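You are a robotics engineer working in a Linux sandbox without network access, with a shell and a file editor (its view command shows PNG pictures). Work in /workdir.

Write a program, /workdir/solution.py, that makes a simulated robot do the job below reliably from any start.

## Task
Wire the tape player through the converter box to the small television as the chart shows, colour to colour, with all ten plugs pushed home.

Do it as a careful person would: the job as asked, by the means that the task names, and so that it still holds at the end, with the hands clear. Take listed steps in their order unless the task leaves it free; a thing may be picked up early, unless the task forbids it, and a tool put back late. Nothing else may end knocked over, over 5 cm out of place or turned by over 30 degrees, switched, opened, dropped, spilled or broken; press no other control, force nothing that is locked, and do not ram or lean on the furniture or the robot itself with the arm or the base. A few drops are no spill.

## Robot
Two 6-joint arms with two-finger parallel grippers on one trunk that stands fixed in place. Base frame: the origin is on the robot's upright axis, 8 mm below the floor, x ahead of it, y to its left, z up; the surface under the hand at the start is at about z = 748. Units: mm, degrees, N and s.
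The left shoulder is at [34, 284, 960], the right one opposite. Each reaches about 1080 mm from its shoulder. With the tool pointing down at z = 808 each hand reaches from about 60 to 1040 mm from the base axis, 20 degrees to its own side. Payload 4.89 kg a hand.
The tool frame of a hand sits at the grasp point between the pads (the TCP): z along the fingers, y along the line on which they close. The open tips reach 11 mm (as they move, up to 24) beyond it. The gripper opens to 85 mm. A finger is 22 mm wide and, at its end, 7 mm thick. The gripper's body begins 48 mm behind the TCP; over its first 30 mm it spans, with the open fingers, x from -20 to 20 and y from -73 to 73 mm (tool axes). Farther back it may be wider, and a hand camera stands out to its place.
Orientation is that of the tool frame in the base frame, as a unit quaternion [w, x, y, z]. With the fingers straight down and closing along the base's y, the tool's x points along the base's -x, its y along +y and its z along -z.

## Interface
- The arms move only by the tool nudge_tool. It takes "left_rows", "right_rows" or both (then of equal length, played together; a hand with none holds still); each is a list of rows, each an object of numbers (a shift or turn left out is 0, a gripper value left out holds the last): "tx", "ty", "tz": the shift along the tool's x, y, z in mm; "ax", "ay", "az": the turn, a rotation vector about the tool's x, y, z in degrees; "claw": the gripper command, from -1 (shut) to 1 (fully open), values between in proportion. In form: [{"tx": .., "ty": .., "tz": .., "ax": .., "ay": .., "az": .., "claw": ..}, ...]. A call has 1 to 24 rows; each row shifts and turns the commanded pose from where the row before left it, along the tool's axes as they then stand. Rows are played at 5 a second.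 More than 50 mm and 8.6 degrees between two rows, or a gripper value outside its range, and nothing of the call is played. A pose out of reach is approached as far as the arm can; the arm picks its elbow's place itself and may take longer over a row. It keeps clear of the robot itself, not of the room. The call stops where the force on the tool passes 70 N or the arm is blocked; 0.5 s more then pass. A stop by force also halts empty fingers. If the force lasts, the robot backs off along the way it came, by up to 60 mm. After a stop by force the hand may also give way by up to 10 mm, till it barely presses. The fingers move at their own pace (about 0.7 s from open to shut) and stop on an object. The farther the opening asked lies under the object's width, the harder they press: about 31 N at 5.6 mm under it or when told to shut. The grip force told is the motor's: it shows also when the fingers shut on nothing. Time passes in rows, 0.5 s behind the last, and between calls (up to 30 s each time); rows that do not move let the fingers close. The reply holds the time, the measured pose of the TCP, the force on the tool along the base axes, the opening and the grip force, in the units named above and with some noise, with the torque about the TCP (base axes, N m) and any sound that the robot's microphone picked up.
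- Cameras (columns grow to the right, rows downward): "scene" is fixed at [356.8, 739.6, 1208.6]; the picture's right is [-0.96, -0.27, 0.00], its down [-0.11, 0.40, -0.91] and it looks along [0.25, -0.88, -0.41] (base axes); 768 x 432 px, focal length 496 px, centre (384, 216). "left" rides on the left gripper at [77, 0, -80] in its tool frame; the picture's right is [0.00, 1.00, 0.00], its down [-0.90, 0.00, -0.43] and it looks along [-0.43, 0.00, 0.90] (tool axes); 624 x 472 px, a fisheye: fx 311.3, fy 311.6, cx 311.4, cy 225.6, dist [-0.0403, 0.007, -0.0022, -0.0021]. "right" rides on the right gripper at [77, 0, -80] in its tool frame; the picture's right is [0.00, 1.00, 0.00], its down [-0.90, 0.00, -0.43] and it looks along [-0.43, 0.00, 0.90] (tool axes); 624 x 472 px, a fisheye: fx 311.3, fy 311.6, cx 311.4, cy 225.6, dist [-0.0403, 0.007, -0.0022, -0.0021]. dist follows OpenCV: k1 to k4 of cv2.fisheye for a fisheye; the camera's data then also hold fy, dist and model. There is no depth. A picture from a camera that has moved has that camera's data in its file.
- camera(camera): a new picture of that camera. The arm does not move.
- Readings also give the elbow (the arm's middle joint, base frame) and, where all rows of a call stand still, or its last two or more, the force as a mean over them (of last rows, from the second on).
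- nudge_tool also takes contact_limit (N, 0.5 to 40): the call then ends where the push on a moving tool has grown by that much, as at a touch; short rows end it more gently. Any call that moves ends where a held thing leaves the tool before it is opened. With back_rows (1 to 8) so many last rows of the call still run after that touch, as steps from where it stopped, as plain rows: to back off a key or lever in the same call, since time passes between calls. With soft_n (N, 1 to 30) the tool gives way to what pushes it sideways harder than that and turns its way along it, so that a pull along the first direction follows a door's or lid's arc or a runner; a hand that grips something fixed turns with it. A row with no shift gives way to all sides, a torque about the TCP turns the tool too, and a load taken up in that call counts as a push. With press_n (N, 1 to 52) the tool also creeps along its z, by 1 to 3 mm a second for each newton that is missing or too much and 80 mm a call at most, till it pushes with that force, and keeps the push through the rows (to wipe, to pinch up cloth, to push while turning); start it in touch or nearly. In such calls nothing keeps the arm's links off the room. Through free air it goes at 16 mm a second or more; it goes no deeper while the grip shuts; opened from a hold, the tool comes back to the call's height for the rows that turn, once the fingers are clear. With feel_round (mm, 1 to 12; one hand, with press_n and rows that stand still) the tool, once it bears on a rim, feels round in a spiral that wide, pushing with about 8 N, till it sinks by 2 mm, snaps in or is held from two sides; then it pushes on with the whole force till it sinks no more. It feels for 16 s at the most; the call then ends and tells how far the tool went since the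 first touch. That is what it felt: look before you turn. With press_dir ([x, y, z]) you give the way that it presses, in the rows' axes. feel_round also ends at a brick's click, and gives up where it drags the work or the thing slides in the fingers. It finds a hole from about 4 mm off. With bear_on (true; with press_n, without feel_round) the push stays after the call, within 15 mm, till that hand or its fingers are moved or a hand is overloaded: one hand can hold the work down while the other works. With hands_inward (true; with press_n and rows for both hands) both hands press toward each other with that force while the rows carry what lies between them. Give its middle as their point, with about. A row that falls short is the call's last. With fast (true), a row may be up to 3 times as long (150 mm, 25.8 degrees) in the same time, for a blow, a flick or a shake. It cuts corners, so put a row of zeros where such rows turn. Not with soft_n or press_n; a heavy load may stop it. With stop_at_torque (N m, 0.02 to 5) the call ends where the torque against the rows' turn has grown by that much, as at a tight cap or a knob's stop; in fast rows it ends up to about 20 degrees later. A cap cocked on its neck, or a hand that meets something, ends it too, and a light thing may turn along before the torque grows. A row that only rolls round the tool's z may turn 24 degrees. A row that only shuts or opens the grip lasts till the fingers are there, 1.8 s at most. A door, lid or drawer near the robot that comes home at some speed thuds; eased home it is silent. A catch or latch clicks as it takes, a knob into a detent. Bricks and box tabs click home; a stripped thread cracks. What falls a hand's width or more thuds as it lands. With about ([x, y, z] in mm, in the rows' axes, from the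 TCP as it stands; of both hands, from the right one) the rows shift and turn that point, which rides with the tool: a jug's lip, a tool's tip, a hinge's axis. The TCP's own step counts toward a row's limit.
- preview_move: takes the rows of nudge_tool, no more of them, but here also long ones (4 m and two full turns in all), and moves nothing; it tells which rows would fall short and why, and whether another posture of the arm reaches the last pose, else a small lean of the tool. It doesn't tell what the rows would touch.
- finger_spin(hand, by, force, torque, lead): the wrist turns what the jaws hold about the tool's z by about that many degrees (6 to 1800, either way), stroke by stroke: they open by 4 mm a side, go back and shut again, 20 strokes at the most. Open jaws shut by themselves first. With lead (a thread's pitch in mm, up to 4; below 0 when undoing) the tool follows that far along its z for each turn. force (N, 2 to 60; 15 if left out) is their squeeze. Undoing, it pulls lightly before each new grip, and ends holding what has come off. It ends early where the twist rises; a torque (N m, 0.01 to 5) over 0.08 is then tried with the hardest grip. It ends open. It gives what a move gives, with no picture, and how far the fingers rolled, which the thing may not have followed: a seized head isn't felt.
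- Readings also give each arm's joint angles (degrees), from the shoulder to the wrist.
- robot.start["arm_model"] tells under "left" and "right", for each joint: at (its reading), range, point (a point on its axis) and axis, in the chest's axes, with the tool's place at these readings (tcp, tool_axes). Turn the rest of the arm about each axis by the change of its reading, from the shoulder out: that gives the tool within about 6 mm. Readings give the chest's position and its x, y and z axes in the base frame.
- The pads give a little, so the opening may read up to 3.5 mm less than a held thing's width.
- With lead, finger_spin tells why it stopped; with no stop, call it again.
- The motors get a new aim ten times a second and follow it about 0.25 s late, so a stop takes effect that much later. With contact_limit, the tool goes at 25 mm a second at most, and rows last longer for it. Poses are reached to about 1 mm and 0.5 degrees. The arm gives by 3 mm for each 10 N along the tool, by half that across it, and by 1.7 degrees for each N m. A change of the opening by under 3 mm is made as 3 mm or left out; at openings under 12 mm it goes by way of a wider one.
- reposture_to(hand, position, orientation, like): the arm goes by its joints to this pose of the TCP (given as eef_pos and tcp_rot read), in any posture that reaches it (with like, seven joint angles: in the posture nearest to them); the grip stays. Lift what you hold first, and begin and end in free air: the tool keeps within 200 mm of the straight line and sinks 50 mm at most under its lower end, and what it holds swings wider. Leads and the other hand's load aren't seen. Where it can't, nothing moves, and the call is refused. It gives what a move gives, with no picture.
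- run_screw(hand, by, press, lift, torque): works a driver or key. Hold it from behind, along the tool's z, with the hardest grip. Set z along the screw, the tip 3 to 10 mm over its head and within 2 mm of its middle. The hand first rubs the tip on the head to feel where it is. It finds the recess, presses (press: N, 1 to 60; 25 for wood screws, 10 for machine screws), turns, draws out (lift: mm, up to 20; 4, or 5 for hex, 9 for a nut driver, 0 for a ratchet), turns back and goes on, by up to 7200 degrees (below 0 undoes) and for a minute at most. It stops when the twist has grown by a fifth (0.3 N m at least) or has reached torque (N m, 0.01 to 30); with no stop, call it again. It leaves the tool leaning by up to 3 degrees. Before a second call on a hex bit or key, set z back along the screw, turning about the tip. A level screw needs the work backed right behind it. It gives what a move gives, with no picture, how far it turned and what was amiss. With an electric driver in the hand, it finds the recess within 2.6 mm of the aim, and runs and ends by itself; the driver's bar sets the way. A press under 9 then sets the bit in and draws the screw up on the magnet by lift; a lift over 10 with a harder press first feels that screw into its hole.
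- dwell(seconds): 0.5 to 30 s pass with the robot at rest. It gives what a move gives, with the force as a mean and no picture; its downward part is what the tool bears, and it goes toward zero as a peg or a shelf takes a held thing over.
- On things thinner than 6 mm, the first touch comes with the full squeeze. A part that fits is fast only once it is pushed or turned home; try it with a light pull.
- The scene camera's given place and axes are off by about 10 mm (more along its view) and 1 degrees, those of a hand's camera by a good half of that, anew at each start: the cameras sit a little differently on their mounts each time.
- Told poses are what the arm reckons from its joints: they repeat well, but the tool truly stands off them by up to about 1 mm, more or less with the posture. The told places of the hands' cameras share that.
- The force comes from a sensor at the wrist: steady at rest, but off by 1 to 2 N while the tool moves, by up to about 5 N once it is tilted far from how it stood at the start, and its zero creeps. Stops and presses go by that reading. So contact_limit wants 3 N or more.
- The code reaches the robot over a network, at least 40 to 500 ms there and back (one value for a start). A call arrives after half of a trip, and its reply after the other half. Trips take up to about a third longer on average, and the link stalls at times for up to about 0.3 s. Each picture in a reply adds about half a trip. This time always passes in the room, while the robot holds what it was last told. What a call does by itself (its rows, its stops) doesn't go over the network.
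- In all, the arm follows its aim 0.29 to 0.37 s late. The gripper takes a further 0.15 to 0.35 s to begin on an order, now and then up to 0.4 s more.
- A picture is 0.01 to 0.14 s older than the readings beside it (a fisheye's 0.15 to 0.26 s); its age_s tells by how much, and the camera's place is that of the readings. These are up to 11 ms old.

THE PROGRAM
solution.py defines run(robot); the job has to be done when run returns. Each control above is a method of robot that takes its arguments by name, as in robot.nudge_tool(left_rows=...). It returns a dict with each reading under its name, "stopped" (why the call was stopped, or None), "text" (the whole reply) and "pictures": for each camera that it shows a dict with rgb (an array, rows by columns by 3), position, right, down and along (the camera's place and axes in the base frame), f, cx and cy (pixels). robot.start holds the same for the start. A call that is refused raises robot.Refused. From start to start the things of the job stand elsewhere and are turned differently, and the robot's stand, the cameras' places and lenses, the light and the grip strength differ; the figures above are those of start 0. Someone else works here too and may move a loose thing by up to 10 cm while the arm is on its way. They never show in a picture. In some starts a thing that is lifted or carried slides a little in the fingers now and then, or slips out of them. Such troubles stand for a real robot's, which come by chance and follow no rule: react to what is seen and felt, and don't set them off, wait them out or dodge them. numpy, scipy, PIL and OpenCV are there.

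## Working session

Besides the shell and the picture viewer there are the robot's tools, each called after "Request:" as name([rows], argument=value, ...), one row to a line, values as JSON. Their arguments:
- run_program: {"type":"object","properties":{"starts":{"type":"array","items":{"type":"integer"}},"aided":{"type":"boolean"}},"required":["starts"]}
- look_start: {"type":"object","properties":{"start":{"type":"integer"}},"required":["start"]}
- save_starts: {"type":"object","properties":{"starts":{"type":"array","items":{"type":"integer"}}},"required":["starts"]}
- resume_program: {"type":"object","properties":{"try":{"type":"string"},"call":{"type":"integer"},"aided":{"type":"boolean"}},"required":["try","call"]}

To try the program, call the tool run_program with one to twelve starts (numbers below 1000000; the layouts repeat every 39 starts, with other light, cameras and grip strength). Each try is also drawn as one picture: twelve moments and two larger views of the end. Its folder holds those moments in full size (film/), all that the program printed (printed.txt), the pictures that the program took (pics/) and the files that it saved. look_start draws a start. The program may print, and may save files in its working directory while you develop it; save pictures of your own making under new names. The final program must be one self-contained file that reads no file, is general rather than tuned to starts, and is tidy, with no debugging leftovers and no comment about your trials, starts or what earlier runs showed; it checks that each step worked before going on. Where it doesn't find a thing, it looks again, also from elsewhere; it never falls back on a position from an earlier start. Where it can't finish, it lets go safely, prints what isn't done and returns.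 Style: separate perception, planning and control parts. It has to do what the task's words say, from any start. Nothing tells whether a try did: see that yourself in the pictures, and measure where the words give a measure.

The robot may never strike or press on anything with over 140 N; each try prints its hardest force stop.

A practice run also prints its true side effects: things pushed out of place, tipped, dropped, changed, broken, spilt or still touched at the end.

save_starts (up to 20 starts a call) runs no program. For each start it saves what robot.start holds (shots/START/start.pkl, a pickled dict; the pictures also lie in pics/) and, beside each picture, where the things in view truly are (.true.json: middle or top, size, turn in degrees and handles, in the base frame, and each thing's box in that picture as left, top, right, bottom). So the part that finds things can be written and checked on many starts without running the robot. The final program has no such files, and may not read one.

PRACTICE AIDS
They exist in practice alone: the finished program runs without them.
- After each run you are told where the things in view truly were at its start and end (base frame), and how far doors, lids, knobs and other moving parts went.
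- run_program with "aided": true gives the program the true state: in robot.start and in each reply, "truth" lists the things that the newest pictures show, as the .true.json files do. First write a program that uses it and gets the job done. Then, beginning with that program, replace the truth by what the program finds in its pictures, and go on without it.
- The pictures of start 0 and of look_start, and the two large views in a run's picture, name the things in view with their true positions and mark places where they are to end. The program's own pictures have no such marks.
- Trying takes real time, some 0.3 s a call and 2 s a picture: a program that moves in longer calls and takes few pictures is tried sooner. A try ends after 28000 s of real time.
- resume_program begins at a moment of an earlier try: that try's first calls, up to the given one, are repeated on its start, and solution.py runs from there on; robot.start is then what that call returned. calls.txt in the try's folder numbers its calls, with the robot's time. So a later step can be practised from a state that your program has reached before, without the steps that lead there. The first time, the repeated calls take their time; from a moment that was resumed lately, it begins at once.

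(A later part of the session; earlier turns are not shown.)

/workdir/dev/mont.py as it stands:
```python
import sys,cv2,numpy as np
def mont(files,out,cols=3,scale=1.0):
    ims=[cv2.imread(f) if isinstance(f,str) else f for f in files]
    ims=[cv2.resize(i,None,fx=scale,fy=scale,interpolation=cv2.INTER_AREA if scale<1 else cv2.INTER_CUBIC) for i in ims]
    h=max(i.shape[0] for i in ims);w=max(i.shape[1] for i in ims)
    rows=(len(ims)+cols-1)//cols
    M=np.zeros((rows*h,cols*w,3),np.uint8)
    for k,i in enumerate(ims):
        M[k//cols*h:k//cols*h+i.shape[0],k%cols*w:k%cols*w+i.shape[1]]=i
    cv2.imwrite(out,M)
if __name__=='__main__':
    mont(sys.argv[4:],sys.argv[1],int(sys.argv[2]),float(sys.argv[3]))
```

View /workdir/dev/m.png

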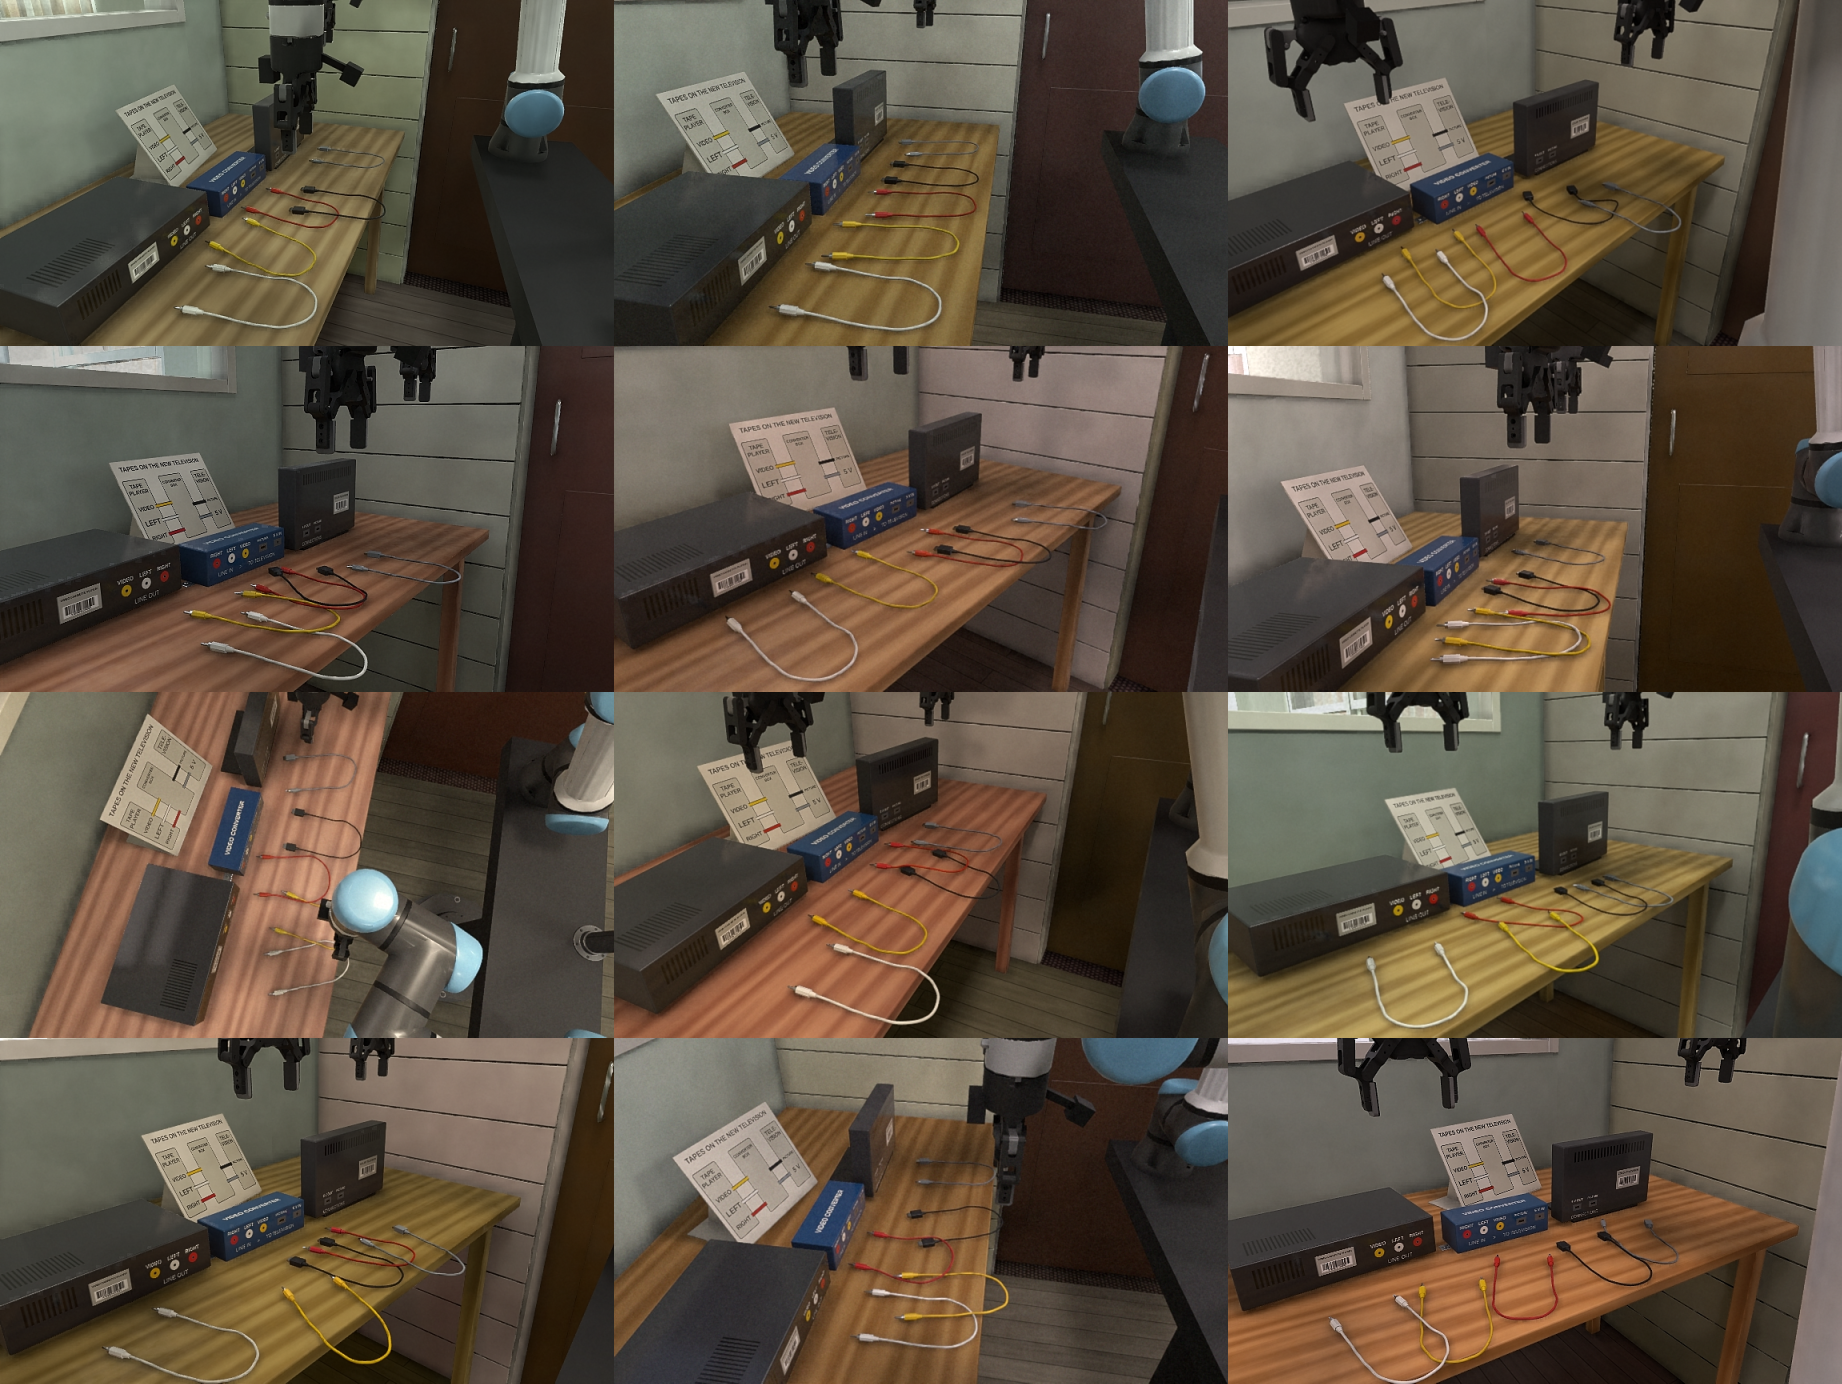

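View /workdir/dev/m2.png

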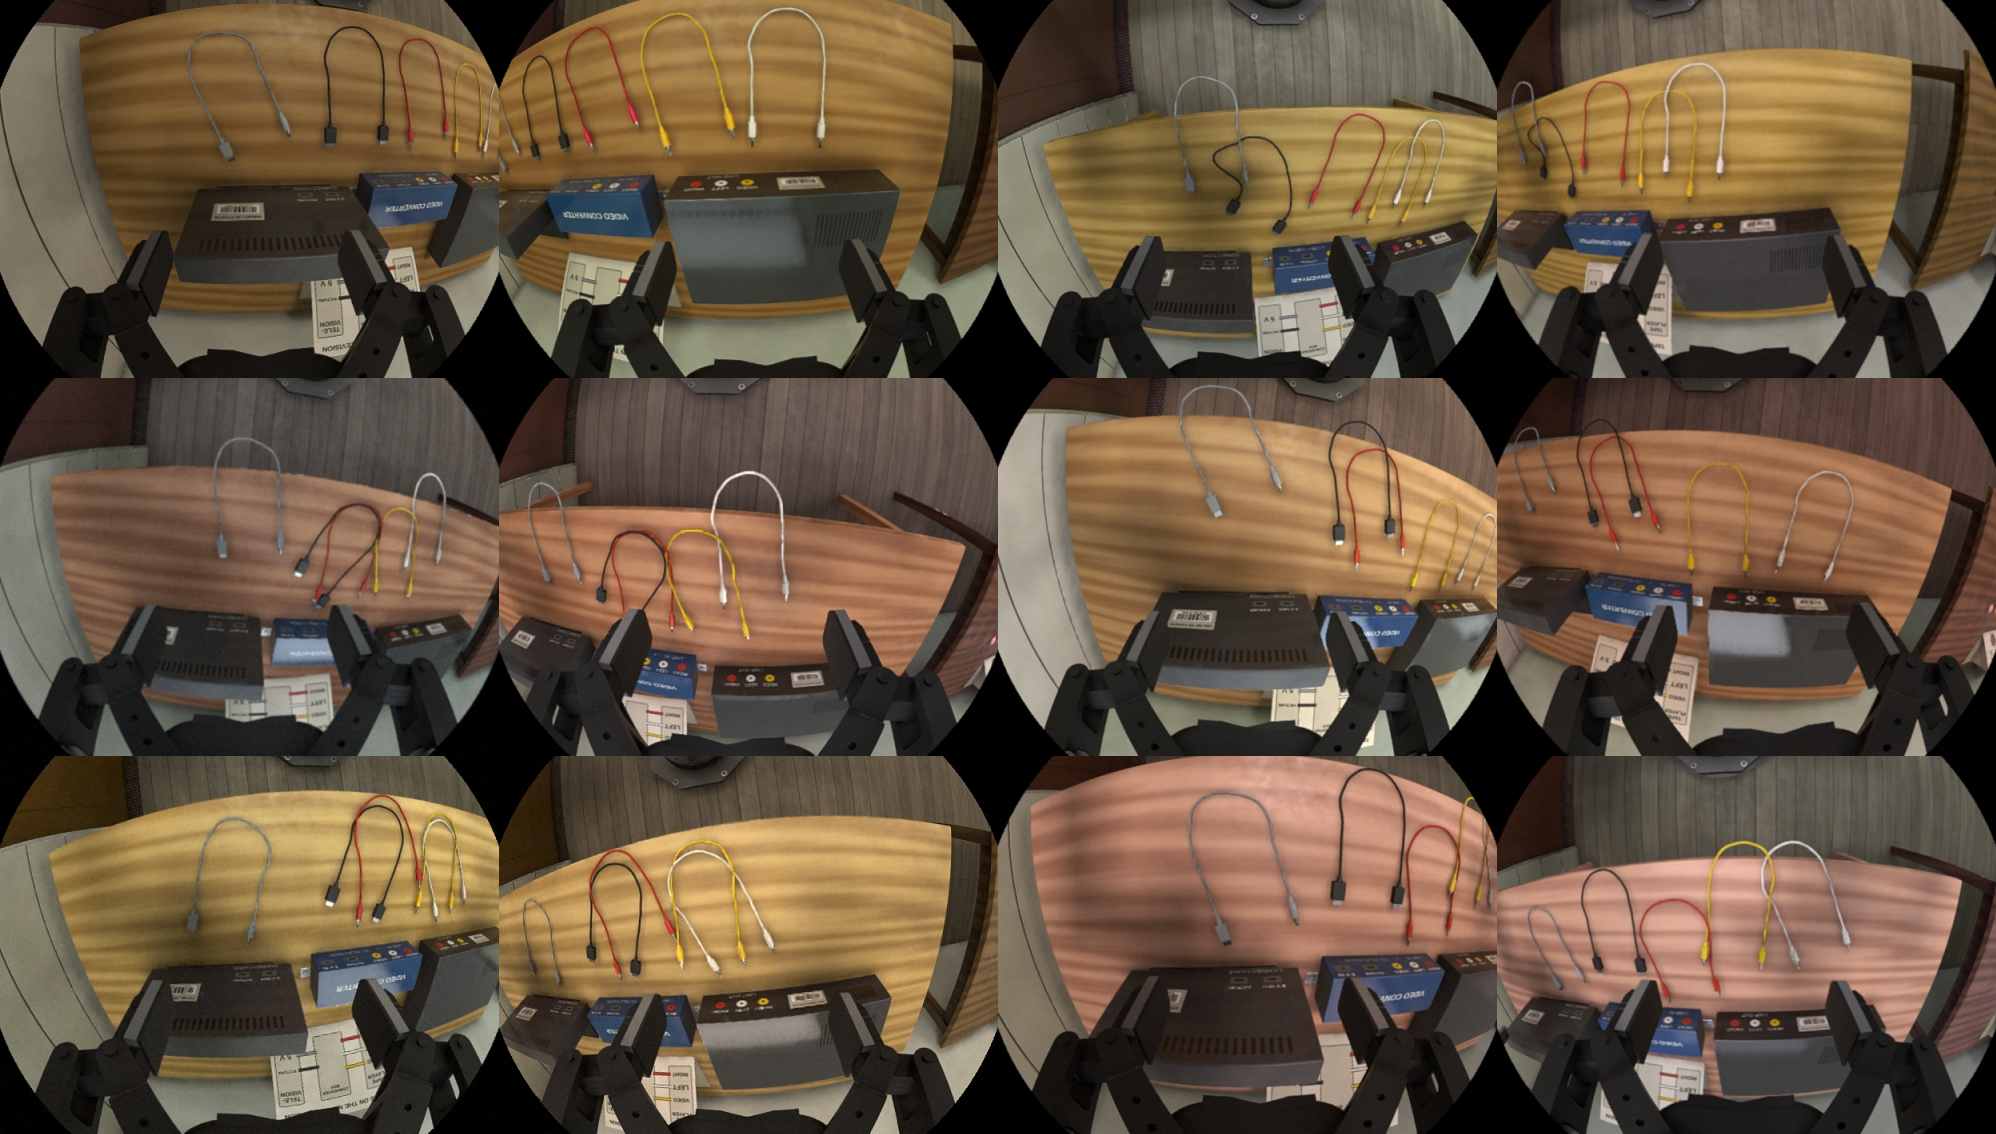

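```bash
cd /workdir; cat > dev/tr.py <<'E'
import json,pickle
def truth(s):
    d={}
    for c in ['scene','left','right']:
        for t in json.load(open(f'/workdir/shots/{s}/pics/000_{c}.true.json'))['things']:
            d[(t['name'],tuple(t['centre']))]=t
    return list(d.values())
if __name__=='__main__':
  names=set()
  for s in range(39):
    T=truth(s)
    st=pickle.load(open(f'/workdir/shots/{s}/start.pkl','rb'))
    names|={t['name'] for t in T}
    tv=[t for t in T if 'telev' in t['name']][0]
    print(s,'TV',[int(a) for a in tv['centre']],int(tv['yaw']),' '.join(f"{t['name'][0]}({t['centre'][0]:.0f},{t['centre'][1]:.0f},{t['centre'][2]-tv['foot_top_z'][0]:.0f}|{t['yaw']+90:.0f},{t['tilt']})" for t in T if 'plug' in t['name']))
  print(names)
E
python3 dev/tr.py; python3 - <<'E'
import pickle
for s in range(0,39,3):
    st=pickle.load(open(f'/workdir/shots/{s}/start.pkl','rb'))
    print(s,st['left_eef_pos'],st['left_tcp_rot'],st['right_eef_pos'],st['right_tcp_rot'],st['chest position'],st['arm_model']['left']['point'][0],[ (round(p['f']),p['rgb'].shape) for p in st['pictures'].values()])
E
```

```text
0 TV [789, -357, 847] -93 w(674,333,6|2,90) w(678,223,6|2,90) y(719,158,6|-20,90) y(682,55,6|-20,90) r(705,5,6|-12,90) r(682,-102,6|-12,90) b(591,-20,6|3,89) b(595,-130,6|2,90) g(623,-317,6|1,90) g(625,-428,6|1,90)
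1 TV [846, -354, 842] -89 w(665,328,6|1,90) w(667,218,6|1,90) y(653,184,6|14,90) y(679,77,6|14,90) r(635,24,6|17,90) r(667,-81,6|17,90) b(663,-152,6|6,90) b(675,-262,6|6,90) g(660,-344,6|24,90) g(705,-445,6|24,90)
2 TV [920, -266, 846] -86 w(717,324,6|-5,90) w(715,214,6|-9,90) y(769,259,6|-9,90) y(751,151,6|-9,90) r(734,107,6|-15,90) r(705,0,6|-15,90) b(773,-65,6|-28,90) b(722,-162,6|-28,90) g(654,-138,6|9,88) g(670,-247,6|8,90)
3 TV [909, -417, 848] -94 w(705,174,7|9,90) w(722,66,7|0,90) y(803,107,7|10,90) y(785,-3,7|14,88) r(784,-39,7|-10,90) r(800,-146,7|-8,90) b(811,-130,6|-31,90) b(727,-187,6|-22,90) g(677,-234,7|4,90) g(684,-343,6|4,90)
4 TV [822, -354, 838] -90 w(757,338,6|-13,90) w(732,231,6|-13,90) y(743,163,6|-2,90) y(739,53,6|-2,90) r(646,-11,6|16,90) r(679,-115,6|12,90) b(610,-53,6|11,90) b(627,-162,6|8,90) g(538,-279,6|21,90) g(578,-382,6|21,90)
5 TV [869, -316, 839] -86 w(623,262,6|24,90) w(674,163,6|27,90) y(647,214,6|9,90) y(654,100,6|-1,89) r(599,88,6|19,90) r(689,-46,6|3,90) b(679,-1,6|-16,90) b(649,-107,6|-15,90) g(726,-255,6|-11,90) g(704,-363,6|-11,90)
6 TV [929, -397, 831] -87 w(665,303,6|25,90) w(703,207,6|23,90) y(703,145,6|-4,90) y(696,40,6|-10,90) r(771,58,6|11,90) r(791,-50,6|11,90) b(724,-95,6|0,90) b(724,-205,6|0,90) g(759,-271,6|18,90) g(793,-375,6|18,90)
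7 TV [848, -251, 833] -99 w(593,427,7|6,90) w(603,319,7|6,90) y(690,271,7|-8,90) y(676,162,7|-8,90) r(697,40,7|15,90) r(725,-66,7|14,90) b(629,31,6|-14,90) b(603,-76,6|-14,90) g(673,-106,7|12,90) g(697,-214,6|12,90)
8 TV [814, -288, 840] -87 w(687,396,6|-24,90) w(643,296,6|-24,90) y(622,161,6|-25,90) y(577,61,6|-24,89) r(716,164,6|1,90) r(718,54,6|1,90) b(658,-71,6|-20,90) b(622,-176,6|-18,90) g(634,-120,6|-6,90) g(618,-230,6|-8,90)
9 TV [815, -429, 833] -94 w(691,289,6|15,90) w(719,183,6|15,90) y(593,15,6|-26,90) y(548,-74,6|-19,90) r(661,-150,6|12,90) r(683,-257,6|12,90) b(653,-87,6|4,90) b(660,-197,6|3,90) g(593,-247,6|-13,90) g(565,-352,6|-15,90)
10 TV [868, -388, 849] -93 w(742,188,6|-1,90) w(740,78,6|-1,90) y(670,133,6|10,90) y(690,25,6|10,90) r(790,7,6|-10,90) r(770,-101,6|-10,90) b(652,-84,6|20,90) b(690,-188,6|20,90) g(685,-331,6|5,90) g(695,-441,6|5,90)
0 [525.4, 193.4, 1014.6] [-0.001, 0.0, 1.0, 0.0] [612.4, -371.3, 1097.5] [0.0, 0.0, 1.0, 0.0] [0.0, 0.1, 960.0] [60.0, 420.0, 0.0] [(496, (432, 768, 3)), (311, (472, 624, 3)), (311, (472, 624, 3))]
3 [551.5, 102.2, 1037.6] [0.001, -0.001, 1.0, -0.001] [586.2, -293.9, 1102.6] [0.0, 0.0, 1.0, 0.0] [0.1, -0.2, 960.0] [60.0, 420.0, 0.0] [(594, (432, 768, 3)), (311, (472, 624, 3)), (311, (472, 624, 3))]
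6 [548.7, 115.4, 1045.2] [0.0, 0.0, 1.0, 0.0] [713.8, -333.4, 998.6] [0.0, 0.001, 1.0, 0.0] [-0.1, 0.2, 960.1] [60.0, 420.0, 0.0] [(466, (432, 768, 3)), (311, (472, 624, 3)), (311, (472, 624, 3))]
9 [553.4, 87.3, 1109.2] [0.0, -0.001, 1.0, 0.001] [667.6, -366.8, 1079.4] [0.0, 0.0, 1.0, 0.0] [-0.2, 0.0, 959.9] [60.0, 420.0, 0.0] [(594, (432, 768, 3)), (311, (472, 624, 3)), (311, (472, 624, 3))]
12 [538.0, 156.5, 1045.5] [-0.001, 0.0, 1.0, 0.0] [695.2, -412.3, 1055.7] [0.0, 0.0, 1.0, 0.0] [0.0, -0.1, 960.0] [60.0, 420.0, 0.0] [(589, (432, 768, 3)), (311, (472, 624, 3)), (311, (472, 624, 3))]
15 [536.1, 263.4, 1028.1] [-0.001, 0.0, 1.0, -0.001] [569.1, -196.8, 1073.8] [0.0, 0.0, 1.0, 0.0] [0.1, 0.1, 959.8] [60.0, 420.0, 0.0] [(485, (432, 768, 3)), (311, (472, 624, 3)), (311, (472, 624, 3))]
18 [654.2, 256.6, 1040.1] [0.0, 0.0, 1.0, 0.0] [572.6, -312.0, 1003.1] [0.0, 0.001, 1.0, 0.0] [-0.2, -0.1, 959.8] [60.0, 420.0, 0.0] [(594, (432, 768, 3)), (311, (472, 624, 3)), (311, (472, 624, 3))]
21 [531.5, 179.3, 1055.9] [0.001, 0.0, 1.0, -0.001] [515.7, -300.0, 1056.8] [0.001, 0.0, 1.0, 0.0] [-0.0, -0.3, 960.0] [60.0, 420.0, 0.0] [(575, (432, 768, 3)), (311, (472, 624, 3)), (311, (472, 624, 3))]
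24 [622.2, 212.4, 1111.0] [0.001, 0.001, 1.0, 0.0] [556.6, -329.8, 1113.3] [0.0, 0.0, 1.0, 0.0] [0.1, 0.0, 960.0] [60.0, 420.0, 0.0] [(594, (432, 768, 3)), (311, (472, 624, 3)), (311, (472, 624, 3))]
27 [520.3, 207.3, 1101.1] [0.0, 0.0, 1.0, 0.0] [644.0, -355.7, 1037.7] [0.001, 0.0, 1.0, 0.0] [-0.1, -0.1, 960.0] [60.0, 420.0, 0.0] [(552, (432, 768, 3)), (311, (472, 624, 3)), (311, (472, 624, 3))]
30 [612.9, 347.4, 1038.7] [0.0, 0.0, 1.0, 0.0] [590.6, -214.6, 1090.5] [0.0, 0.0, 1.0, 0.0] [-0.1, 0.1, 960.2] [60.0, 420.0, 0.0] [(556, (432, 768, 3)), (311, (472, 624, 3)), (311, (472, 624, 3))]
33 [599.9, 222.2, 1078.8] [-0.001, -0.001, 1.0, 0.0] [555.1, -312.2, 1092.4] [0.001, -0.001, 1.0, 0.0] [0.0, -0.2, 960.0] [60.0, 420.0, 0.0] [(461, (432, 768, 3)), (311, (472, 624, 3)), (311, (472, 624, 3))]
36 [615.4, 345.5, 1033.1] [0.0, 0.0, 1.0, 0.0] [616.4, -207.3, 1032.3] [0.0, 0.0, 1.0, 0.0] [-0.0, 0.1, 959.9] [60.0, 420.0, 0.0] [(581, (432, 768, 3)), (311, (472, 624, 3)), (311, (472, 624, 3))]Traceback (most recent call last):
  File "/workdir/dev/tr.py", line 14, in <module>
    tv=[t for t in T if 'telev' in t['name']][0]
       ~~~~~~~~~~~~~~~~~~~~~~~~~~~~~~~~~~~~~~^^^
IndexError: list index out of range
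```

```bash
cd /workdir; python3 - <<'E'
import cv2
from dev.mont import mont
a=cv2.imread('shots/11/pics/000_scene.png')[90:300,130:580]
b=cv2.imread('shots/3/pics/000_scene.png')[110:320,60:510]
mont([a,b],'dev/m.png',1,3)
E
```

```text
(no output)
```

View /workdir/dev/m.png

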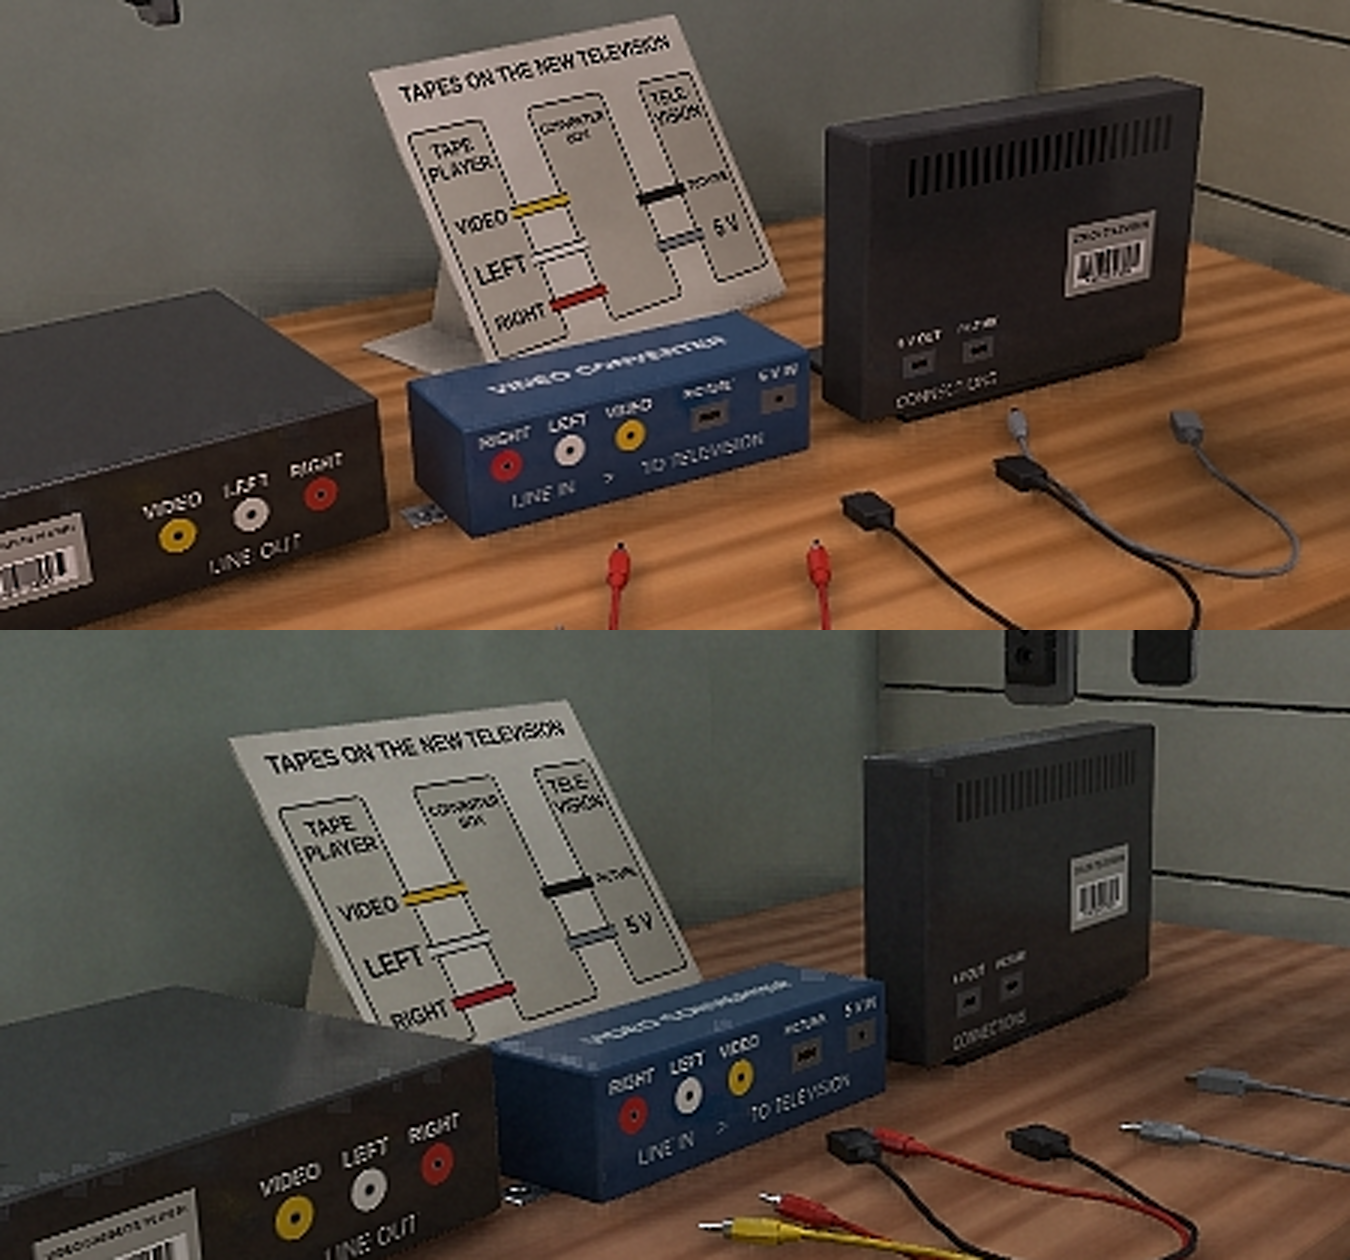

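```bash
cd /workdir; sed -i "s/    tv=\[t for t in T if 'telev' in t\['name'\]\]\[0\]/    tv=([t for t in T if 'telev' in t['name']]+[dict(centre=[0,0,0],yaw=0,foot_top_z=[740])])[0]/; s/for s in range(39)/for s in range(11,39)/" dev/tr.py; python3 dev/tr.py; python3 dev/mont.py dev/m.png 4 0.62 shots/{12..38}/pics/000_scene.png
```

```text
11 TV [0, 0, 0] 0 w(730,349,9|6,90) w(734,240,9|7,89) y(743,195,9|-23,90) y(699,94,9|-24,90) r(760,25,9|-34,90) r(699,-66,9|-34,90) b(731,-129,9|-8,90) b(716,-238,9|-8,90) g(773,-288,9|-38,90) g(705,-375,9|-38,90)
12 TV [911, -365, 836] -89 w(596,186,6|11,90) w(616,78,7|10,88) y(721,179,6|-3,90) y(716,68,6|-3,90) r(743,5,6|2,90) r(746,-106,6|2,90) b(730,-60,6|6,90) b(741,-169,6|6,90) g(774,-308,6|-5,90) g(764,-418,6|-5,90)
13 TV [919, -275, 848] -87 w(655,388,6|-29,90) w(602,292,6|-29,90) y(726,255,6|17,90) y(758,150,6|17,90) r(698,105,6|8,90) r(714,-4,6|8,90) b(771,-54,6|-8,90) b(754,-163,6|-8,90) g(650,-153,6|18,89) g(684,-258,6|18,90)
14 TV [784, -424, 832] -97 w(575,213,7|-20,90) w(538,110,7|-20,90) y(705,140,7|-8,90) y(690,31,7|-8,90) r(693,-103,7|-8,90) r(678,-212,7|-8,90) b(541,-70,6|27,90) b(590,-168,6|27,90) g(626,-330,7|2,90) g(630,-440,6|2,90)
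15 TV [849, -279, 832] -84 w(577,403,6|-21,90) w(538,301,6|-21,90) y(654,243,6|23,90) y(697,142,6|23,90) r(650,89,6|14,90) r(678,-17,6|14,90) b(640,-78,6|35,90) b(704,-168,6|35,90) g(576,-228,7|35,89) g(639,-318,6|35,90)
16 TV [847, -210, 837] -87 w(642,492,6|-26,90) w(594,393,6|-26,90) y(587,208,6|-19,90) y(551,105,6|-19,90) r(671,178,6|22,90) r(712,76,6|22,90) b(637,-3,6|16,90) b(667,-108,6|16,90) g(710,-187,6|-8,90) g(694,-296,6|-8,90)
17 TV [845, -339, 831] -84 w(698,321,6|7,90) w(712,212,6|7,90) y(616,156,6|32,90) y(674,62,6|32,90) r(668,-78,6|20,90) r(705,-181,6|20,90) b(626,-144,6|10,90) b(644,-253,6|9,90) g(606,-191,6|7,89) g(619,-300,6|7,90)
18 TV [821, -357, 829] -98 w(783,364,7|-10,90) w(764,256,7|-10,90) y(715,65,7|-4,90) y(706,-45,7|-4,90) r(723,18,7|-2,90) r(720,-92,7|-2,90) b(648,-136,6|-1,90) b(655,-246,6|1,90) g(599,-197,7|-23,90) g(579,-304,6|-19,90)
19 TV [959, -246, 833] -91 w(722,345,6|28,90) w(774,248,6|28,90) y(689,290,6|32,90) y(747,197,6|31,90) r(794,117,6|11,90) r(816,8,6|10,90) b(770,67,6|23,90) b(813,-34,6|23,90) g(758,-98,6|-20,89) g(729,-205,6|-17,90)
20 TV [963, -339, 832] -91 w(691,246,6|-2,90) w(688,136,7|-4,88) y(791,214,6|-3,90) y(786,104,6|-3,90) r(781,49,6|13,90) r(805,-59,6|13,90) b(777,-13,6|13,90) b(800,-120,6|11,90) g(762,-266,6|-20,90) g(724,-369,6|-20,90)
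21 TV [907, -389, 844] -95 w(785,215,6|27,90) w(835,117,6|27,90) y(689,68,6|-3,89) y(683,-41,6|-3,90) r(779,-109,6|7,90) r(785,-218,6|3,90) b(771,-54,6|11,90) b(812,-157,6|16,90) g(770,-350,6|2,90) g(773,-460,6|2,90)
22 TV [0, 0, 0] 0 w(615,317,5|30,90) w(668,220,6|30,89) y(745,272,5|16,90) y(775,166,5|16,90) r(729,113,5|24,90) r(774,13,6|24,89) b(806,-38,5|-23,90) b(763,-140,5|-23,90) g(823,-231,5|-24,90) g(779,-332,5|-24,90)
23 TV [929, -413, 840] -94 w(698,188,6|-9,90) w(681,81,6|-9,90) y(787,20,6|-14,90) y(761,-87,6|-14,90) r(815,-43,6|-27,90) r(765,-141,6|-27,90) b(675,-84,6|4,90) b(682,-194,6|4,90) g(766,-388,6|20,90) g(803,-492,6|20,90)
24 TV [878, -368, 844] -100 w(805,224,6|-10,90) w(786,115,6|-10,90) y(818,52,6|-20,90) y(756,-50,6|-12,90) r(763,-10,6|-4,90) r(752,-120,6|-4,90) b(759,-155,6|-8,90) b(745,-264,6|-8,90) g(625,-301,6|21,90) g(665,-404,6|21,90)
25 TV [984, -269, 847] -90 w(664,314,6|10,90) w(683,207,6|10,90) y(773,248,6|-7,90) y(761,138,6|-7,90) r(837,117,6|5,90) r(847,7,6|5,90) b(752,-32,6|-9,90) b(736,-141,6|-8,89) g(828,-98,6|14,90) g(853,-205,6|14,90)
26 TV [858, -482, 846] -95 w(743,254,6|24,90) w(788,153,6|24,90) y(660,53,6|15,90) y(670,-63,6|15,90) r(747,-10,6|3,90) r(753,-119,6|3,90) b(741,-256,6|3,90) b(744,-367,6|4,90) g(707,-437,6|-39,90) g(639,-524,6|-38,90)
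27 TV [826, -352, 846] -93 w(737,377,7|0,90) w(737,266,7|-2,90) y(756,221,7|-15,90) y(724,116,7|-16,90) r(691,26,7|-7,90) r(679,-82,7|-6,90) b(709,-27,6|9,90) b(728,-135,6|10,90) g(618,-192,7|-35,89) g(550,-278,6|-39,90)
28 TV [800, -358, 838] -103 w(665,374,7|2,90) w(668,264,7|2,90) y(656,185,7|-20,90) y(618,82,7|-20,90) r(705,9,7|3,90) r(713,-101,7|3,90) b(718,-37,6|-10,90) b(696,-145,6|-10,90) g(538,-193,7|-1,90) g(535,-303,6|-1,90)
29 TV [896, -411, 835] -100 w(784,321,6|23,90) w(827,220,6|24,90) y(773,151,7|-15,89) y(724,55,6|-11,90) r(758,-141,6|6,90) r(774,-250,6|7,90) b(728,-188,6|-14,90) b(707,-300,6|-6,90) g(728,-382,6|-3,90) g(722,-492,6|-3,90)
30 TV [894, -322, 847] -97 w(675,397,6|19,90) w(712,293,6|17,90) y(802,253,6|-15,90) y(772,147,6|-16,90) r(774,79,6|-4,90) r(762,-31,6|4,90) b(752,23,6|16,90) b(781,-83,6|16,90) g(650,-157,6|20,90) g(688,-260,6|20,90)
31 TV [878, -152, 848] -86 w(554,423,6|33,90) w(610,329,6|34,90) y(660,402,6|8,90) y(675,293,6|16,90) r(664,189,6|21,90) r(703,86,6|21,90) b(628,113,6|13,90) b(651,6,6|10,90) g(685,-89,6|-15,90) g(656,-195,6|-15,90)
32 TV [901, -300, 831] -78 w(703,389,6|9,90) w(721,280,6|9,90) y(601,122,6|19,90) y(636,18,6|19,90) r(668,-57,6|32,90) r(745,-146,7|27,89) b(669,-109,6|19,90) b(716,-221,6|16,90) g(769,-223,6|-32,90) g(719,-319,6|-37,90)
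33 TV [891, -373, 833] -95 w(794,363,6|-24,90) w(750,263,6|-24,90) y(645,109,6|2,90) y(643,-2,7|3,88) r(758,37,6|6,90) r(771,-73,6|6,90) b(666,-56,7|23,88) b(709,-157,6|22,90) g(688,-230,6|-14,90) g(654,-334,6|-18,90)
34 TV [834, -330, 835] -98 w(730,389,6|-26,90) w(682,290,6|-26,90) y(781,235,6|-13,90) y(756,128,6|-13,90) r(696,79,6|2,90) r(700,-31,6|2,90) b(712,-108,6|-16,90) b(680,-213,6|-20,90) g(610,-125,6|-10,90) g(596,-234,6|-7,90)
35 TV [915, -325, 834] -92 w(564,319,6|31,90) w(621,226,6|31,90) y(651,186,6|15,90) y(679,79,6|15,90) r(750,85,6|-1,90) r(749,-25,6|-1,90) b(739,-135,6|-5,90) b(728,-244,6|-5,90) g(649,-279,6|40,90) g(719,-364,6|40,90)
36 TV [856, -306, 832] -93 w(668,406,7|23,90) w(710,305,7|23,90) y(612,140,7|-23,90) y(570,39,7|-23,90) r(692,77,7|14,90) r(718,-30,7|14,90) b(669,18,6|6,90) b(681,-91,6|6,90) g(722,-202,7|-30,90) g(667,-297,6|-30,90)
37 TV [977, -313, 844] -96 w(695,373,6|30,90) w(749,277,6|30,90) y(764,137,6|-14,90) y(738,30,6|-14,90) r(846,18,6|3,90) r(852,-92,6|3,90) b(760,-92,6|21,90) b(799,-194,6|21,90) g(755,-240,6|9,90) g(772,-349,6|9,90)
38 TV [911, -405, 841] -86 w(770,177,6|-20,90) w(731,73,6|-19,88) y(754,123,6|9,90) y(776,15,6|11,90) r(742,-30,6|-2,90) r(738,-140,6|-2,90) b(751,-93,6|-6,90) b(727,-200,6|-9,90) g(772,-365,6|-34,90) g(710,-457,6|-34,90)
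{'white audio plug', 'black picture plug', 'white audio lead', 'yellow video plug', 'grey power lead', 'black picture lead', 'red audio lead', 'red audio plug', 'small television', 'yellow video lead', 'grey power plug'}
```

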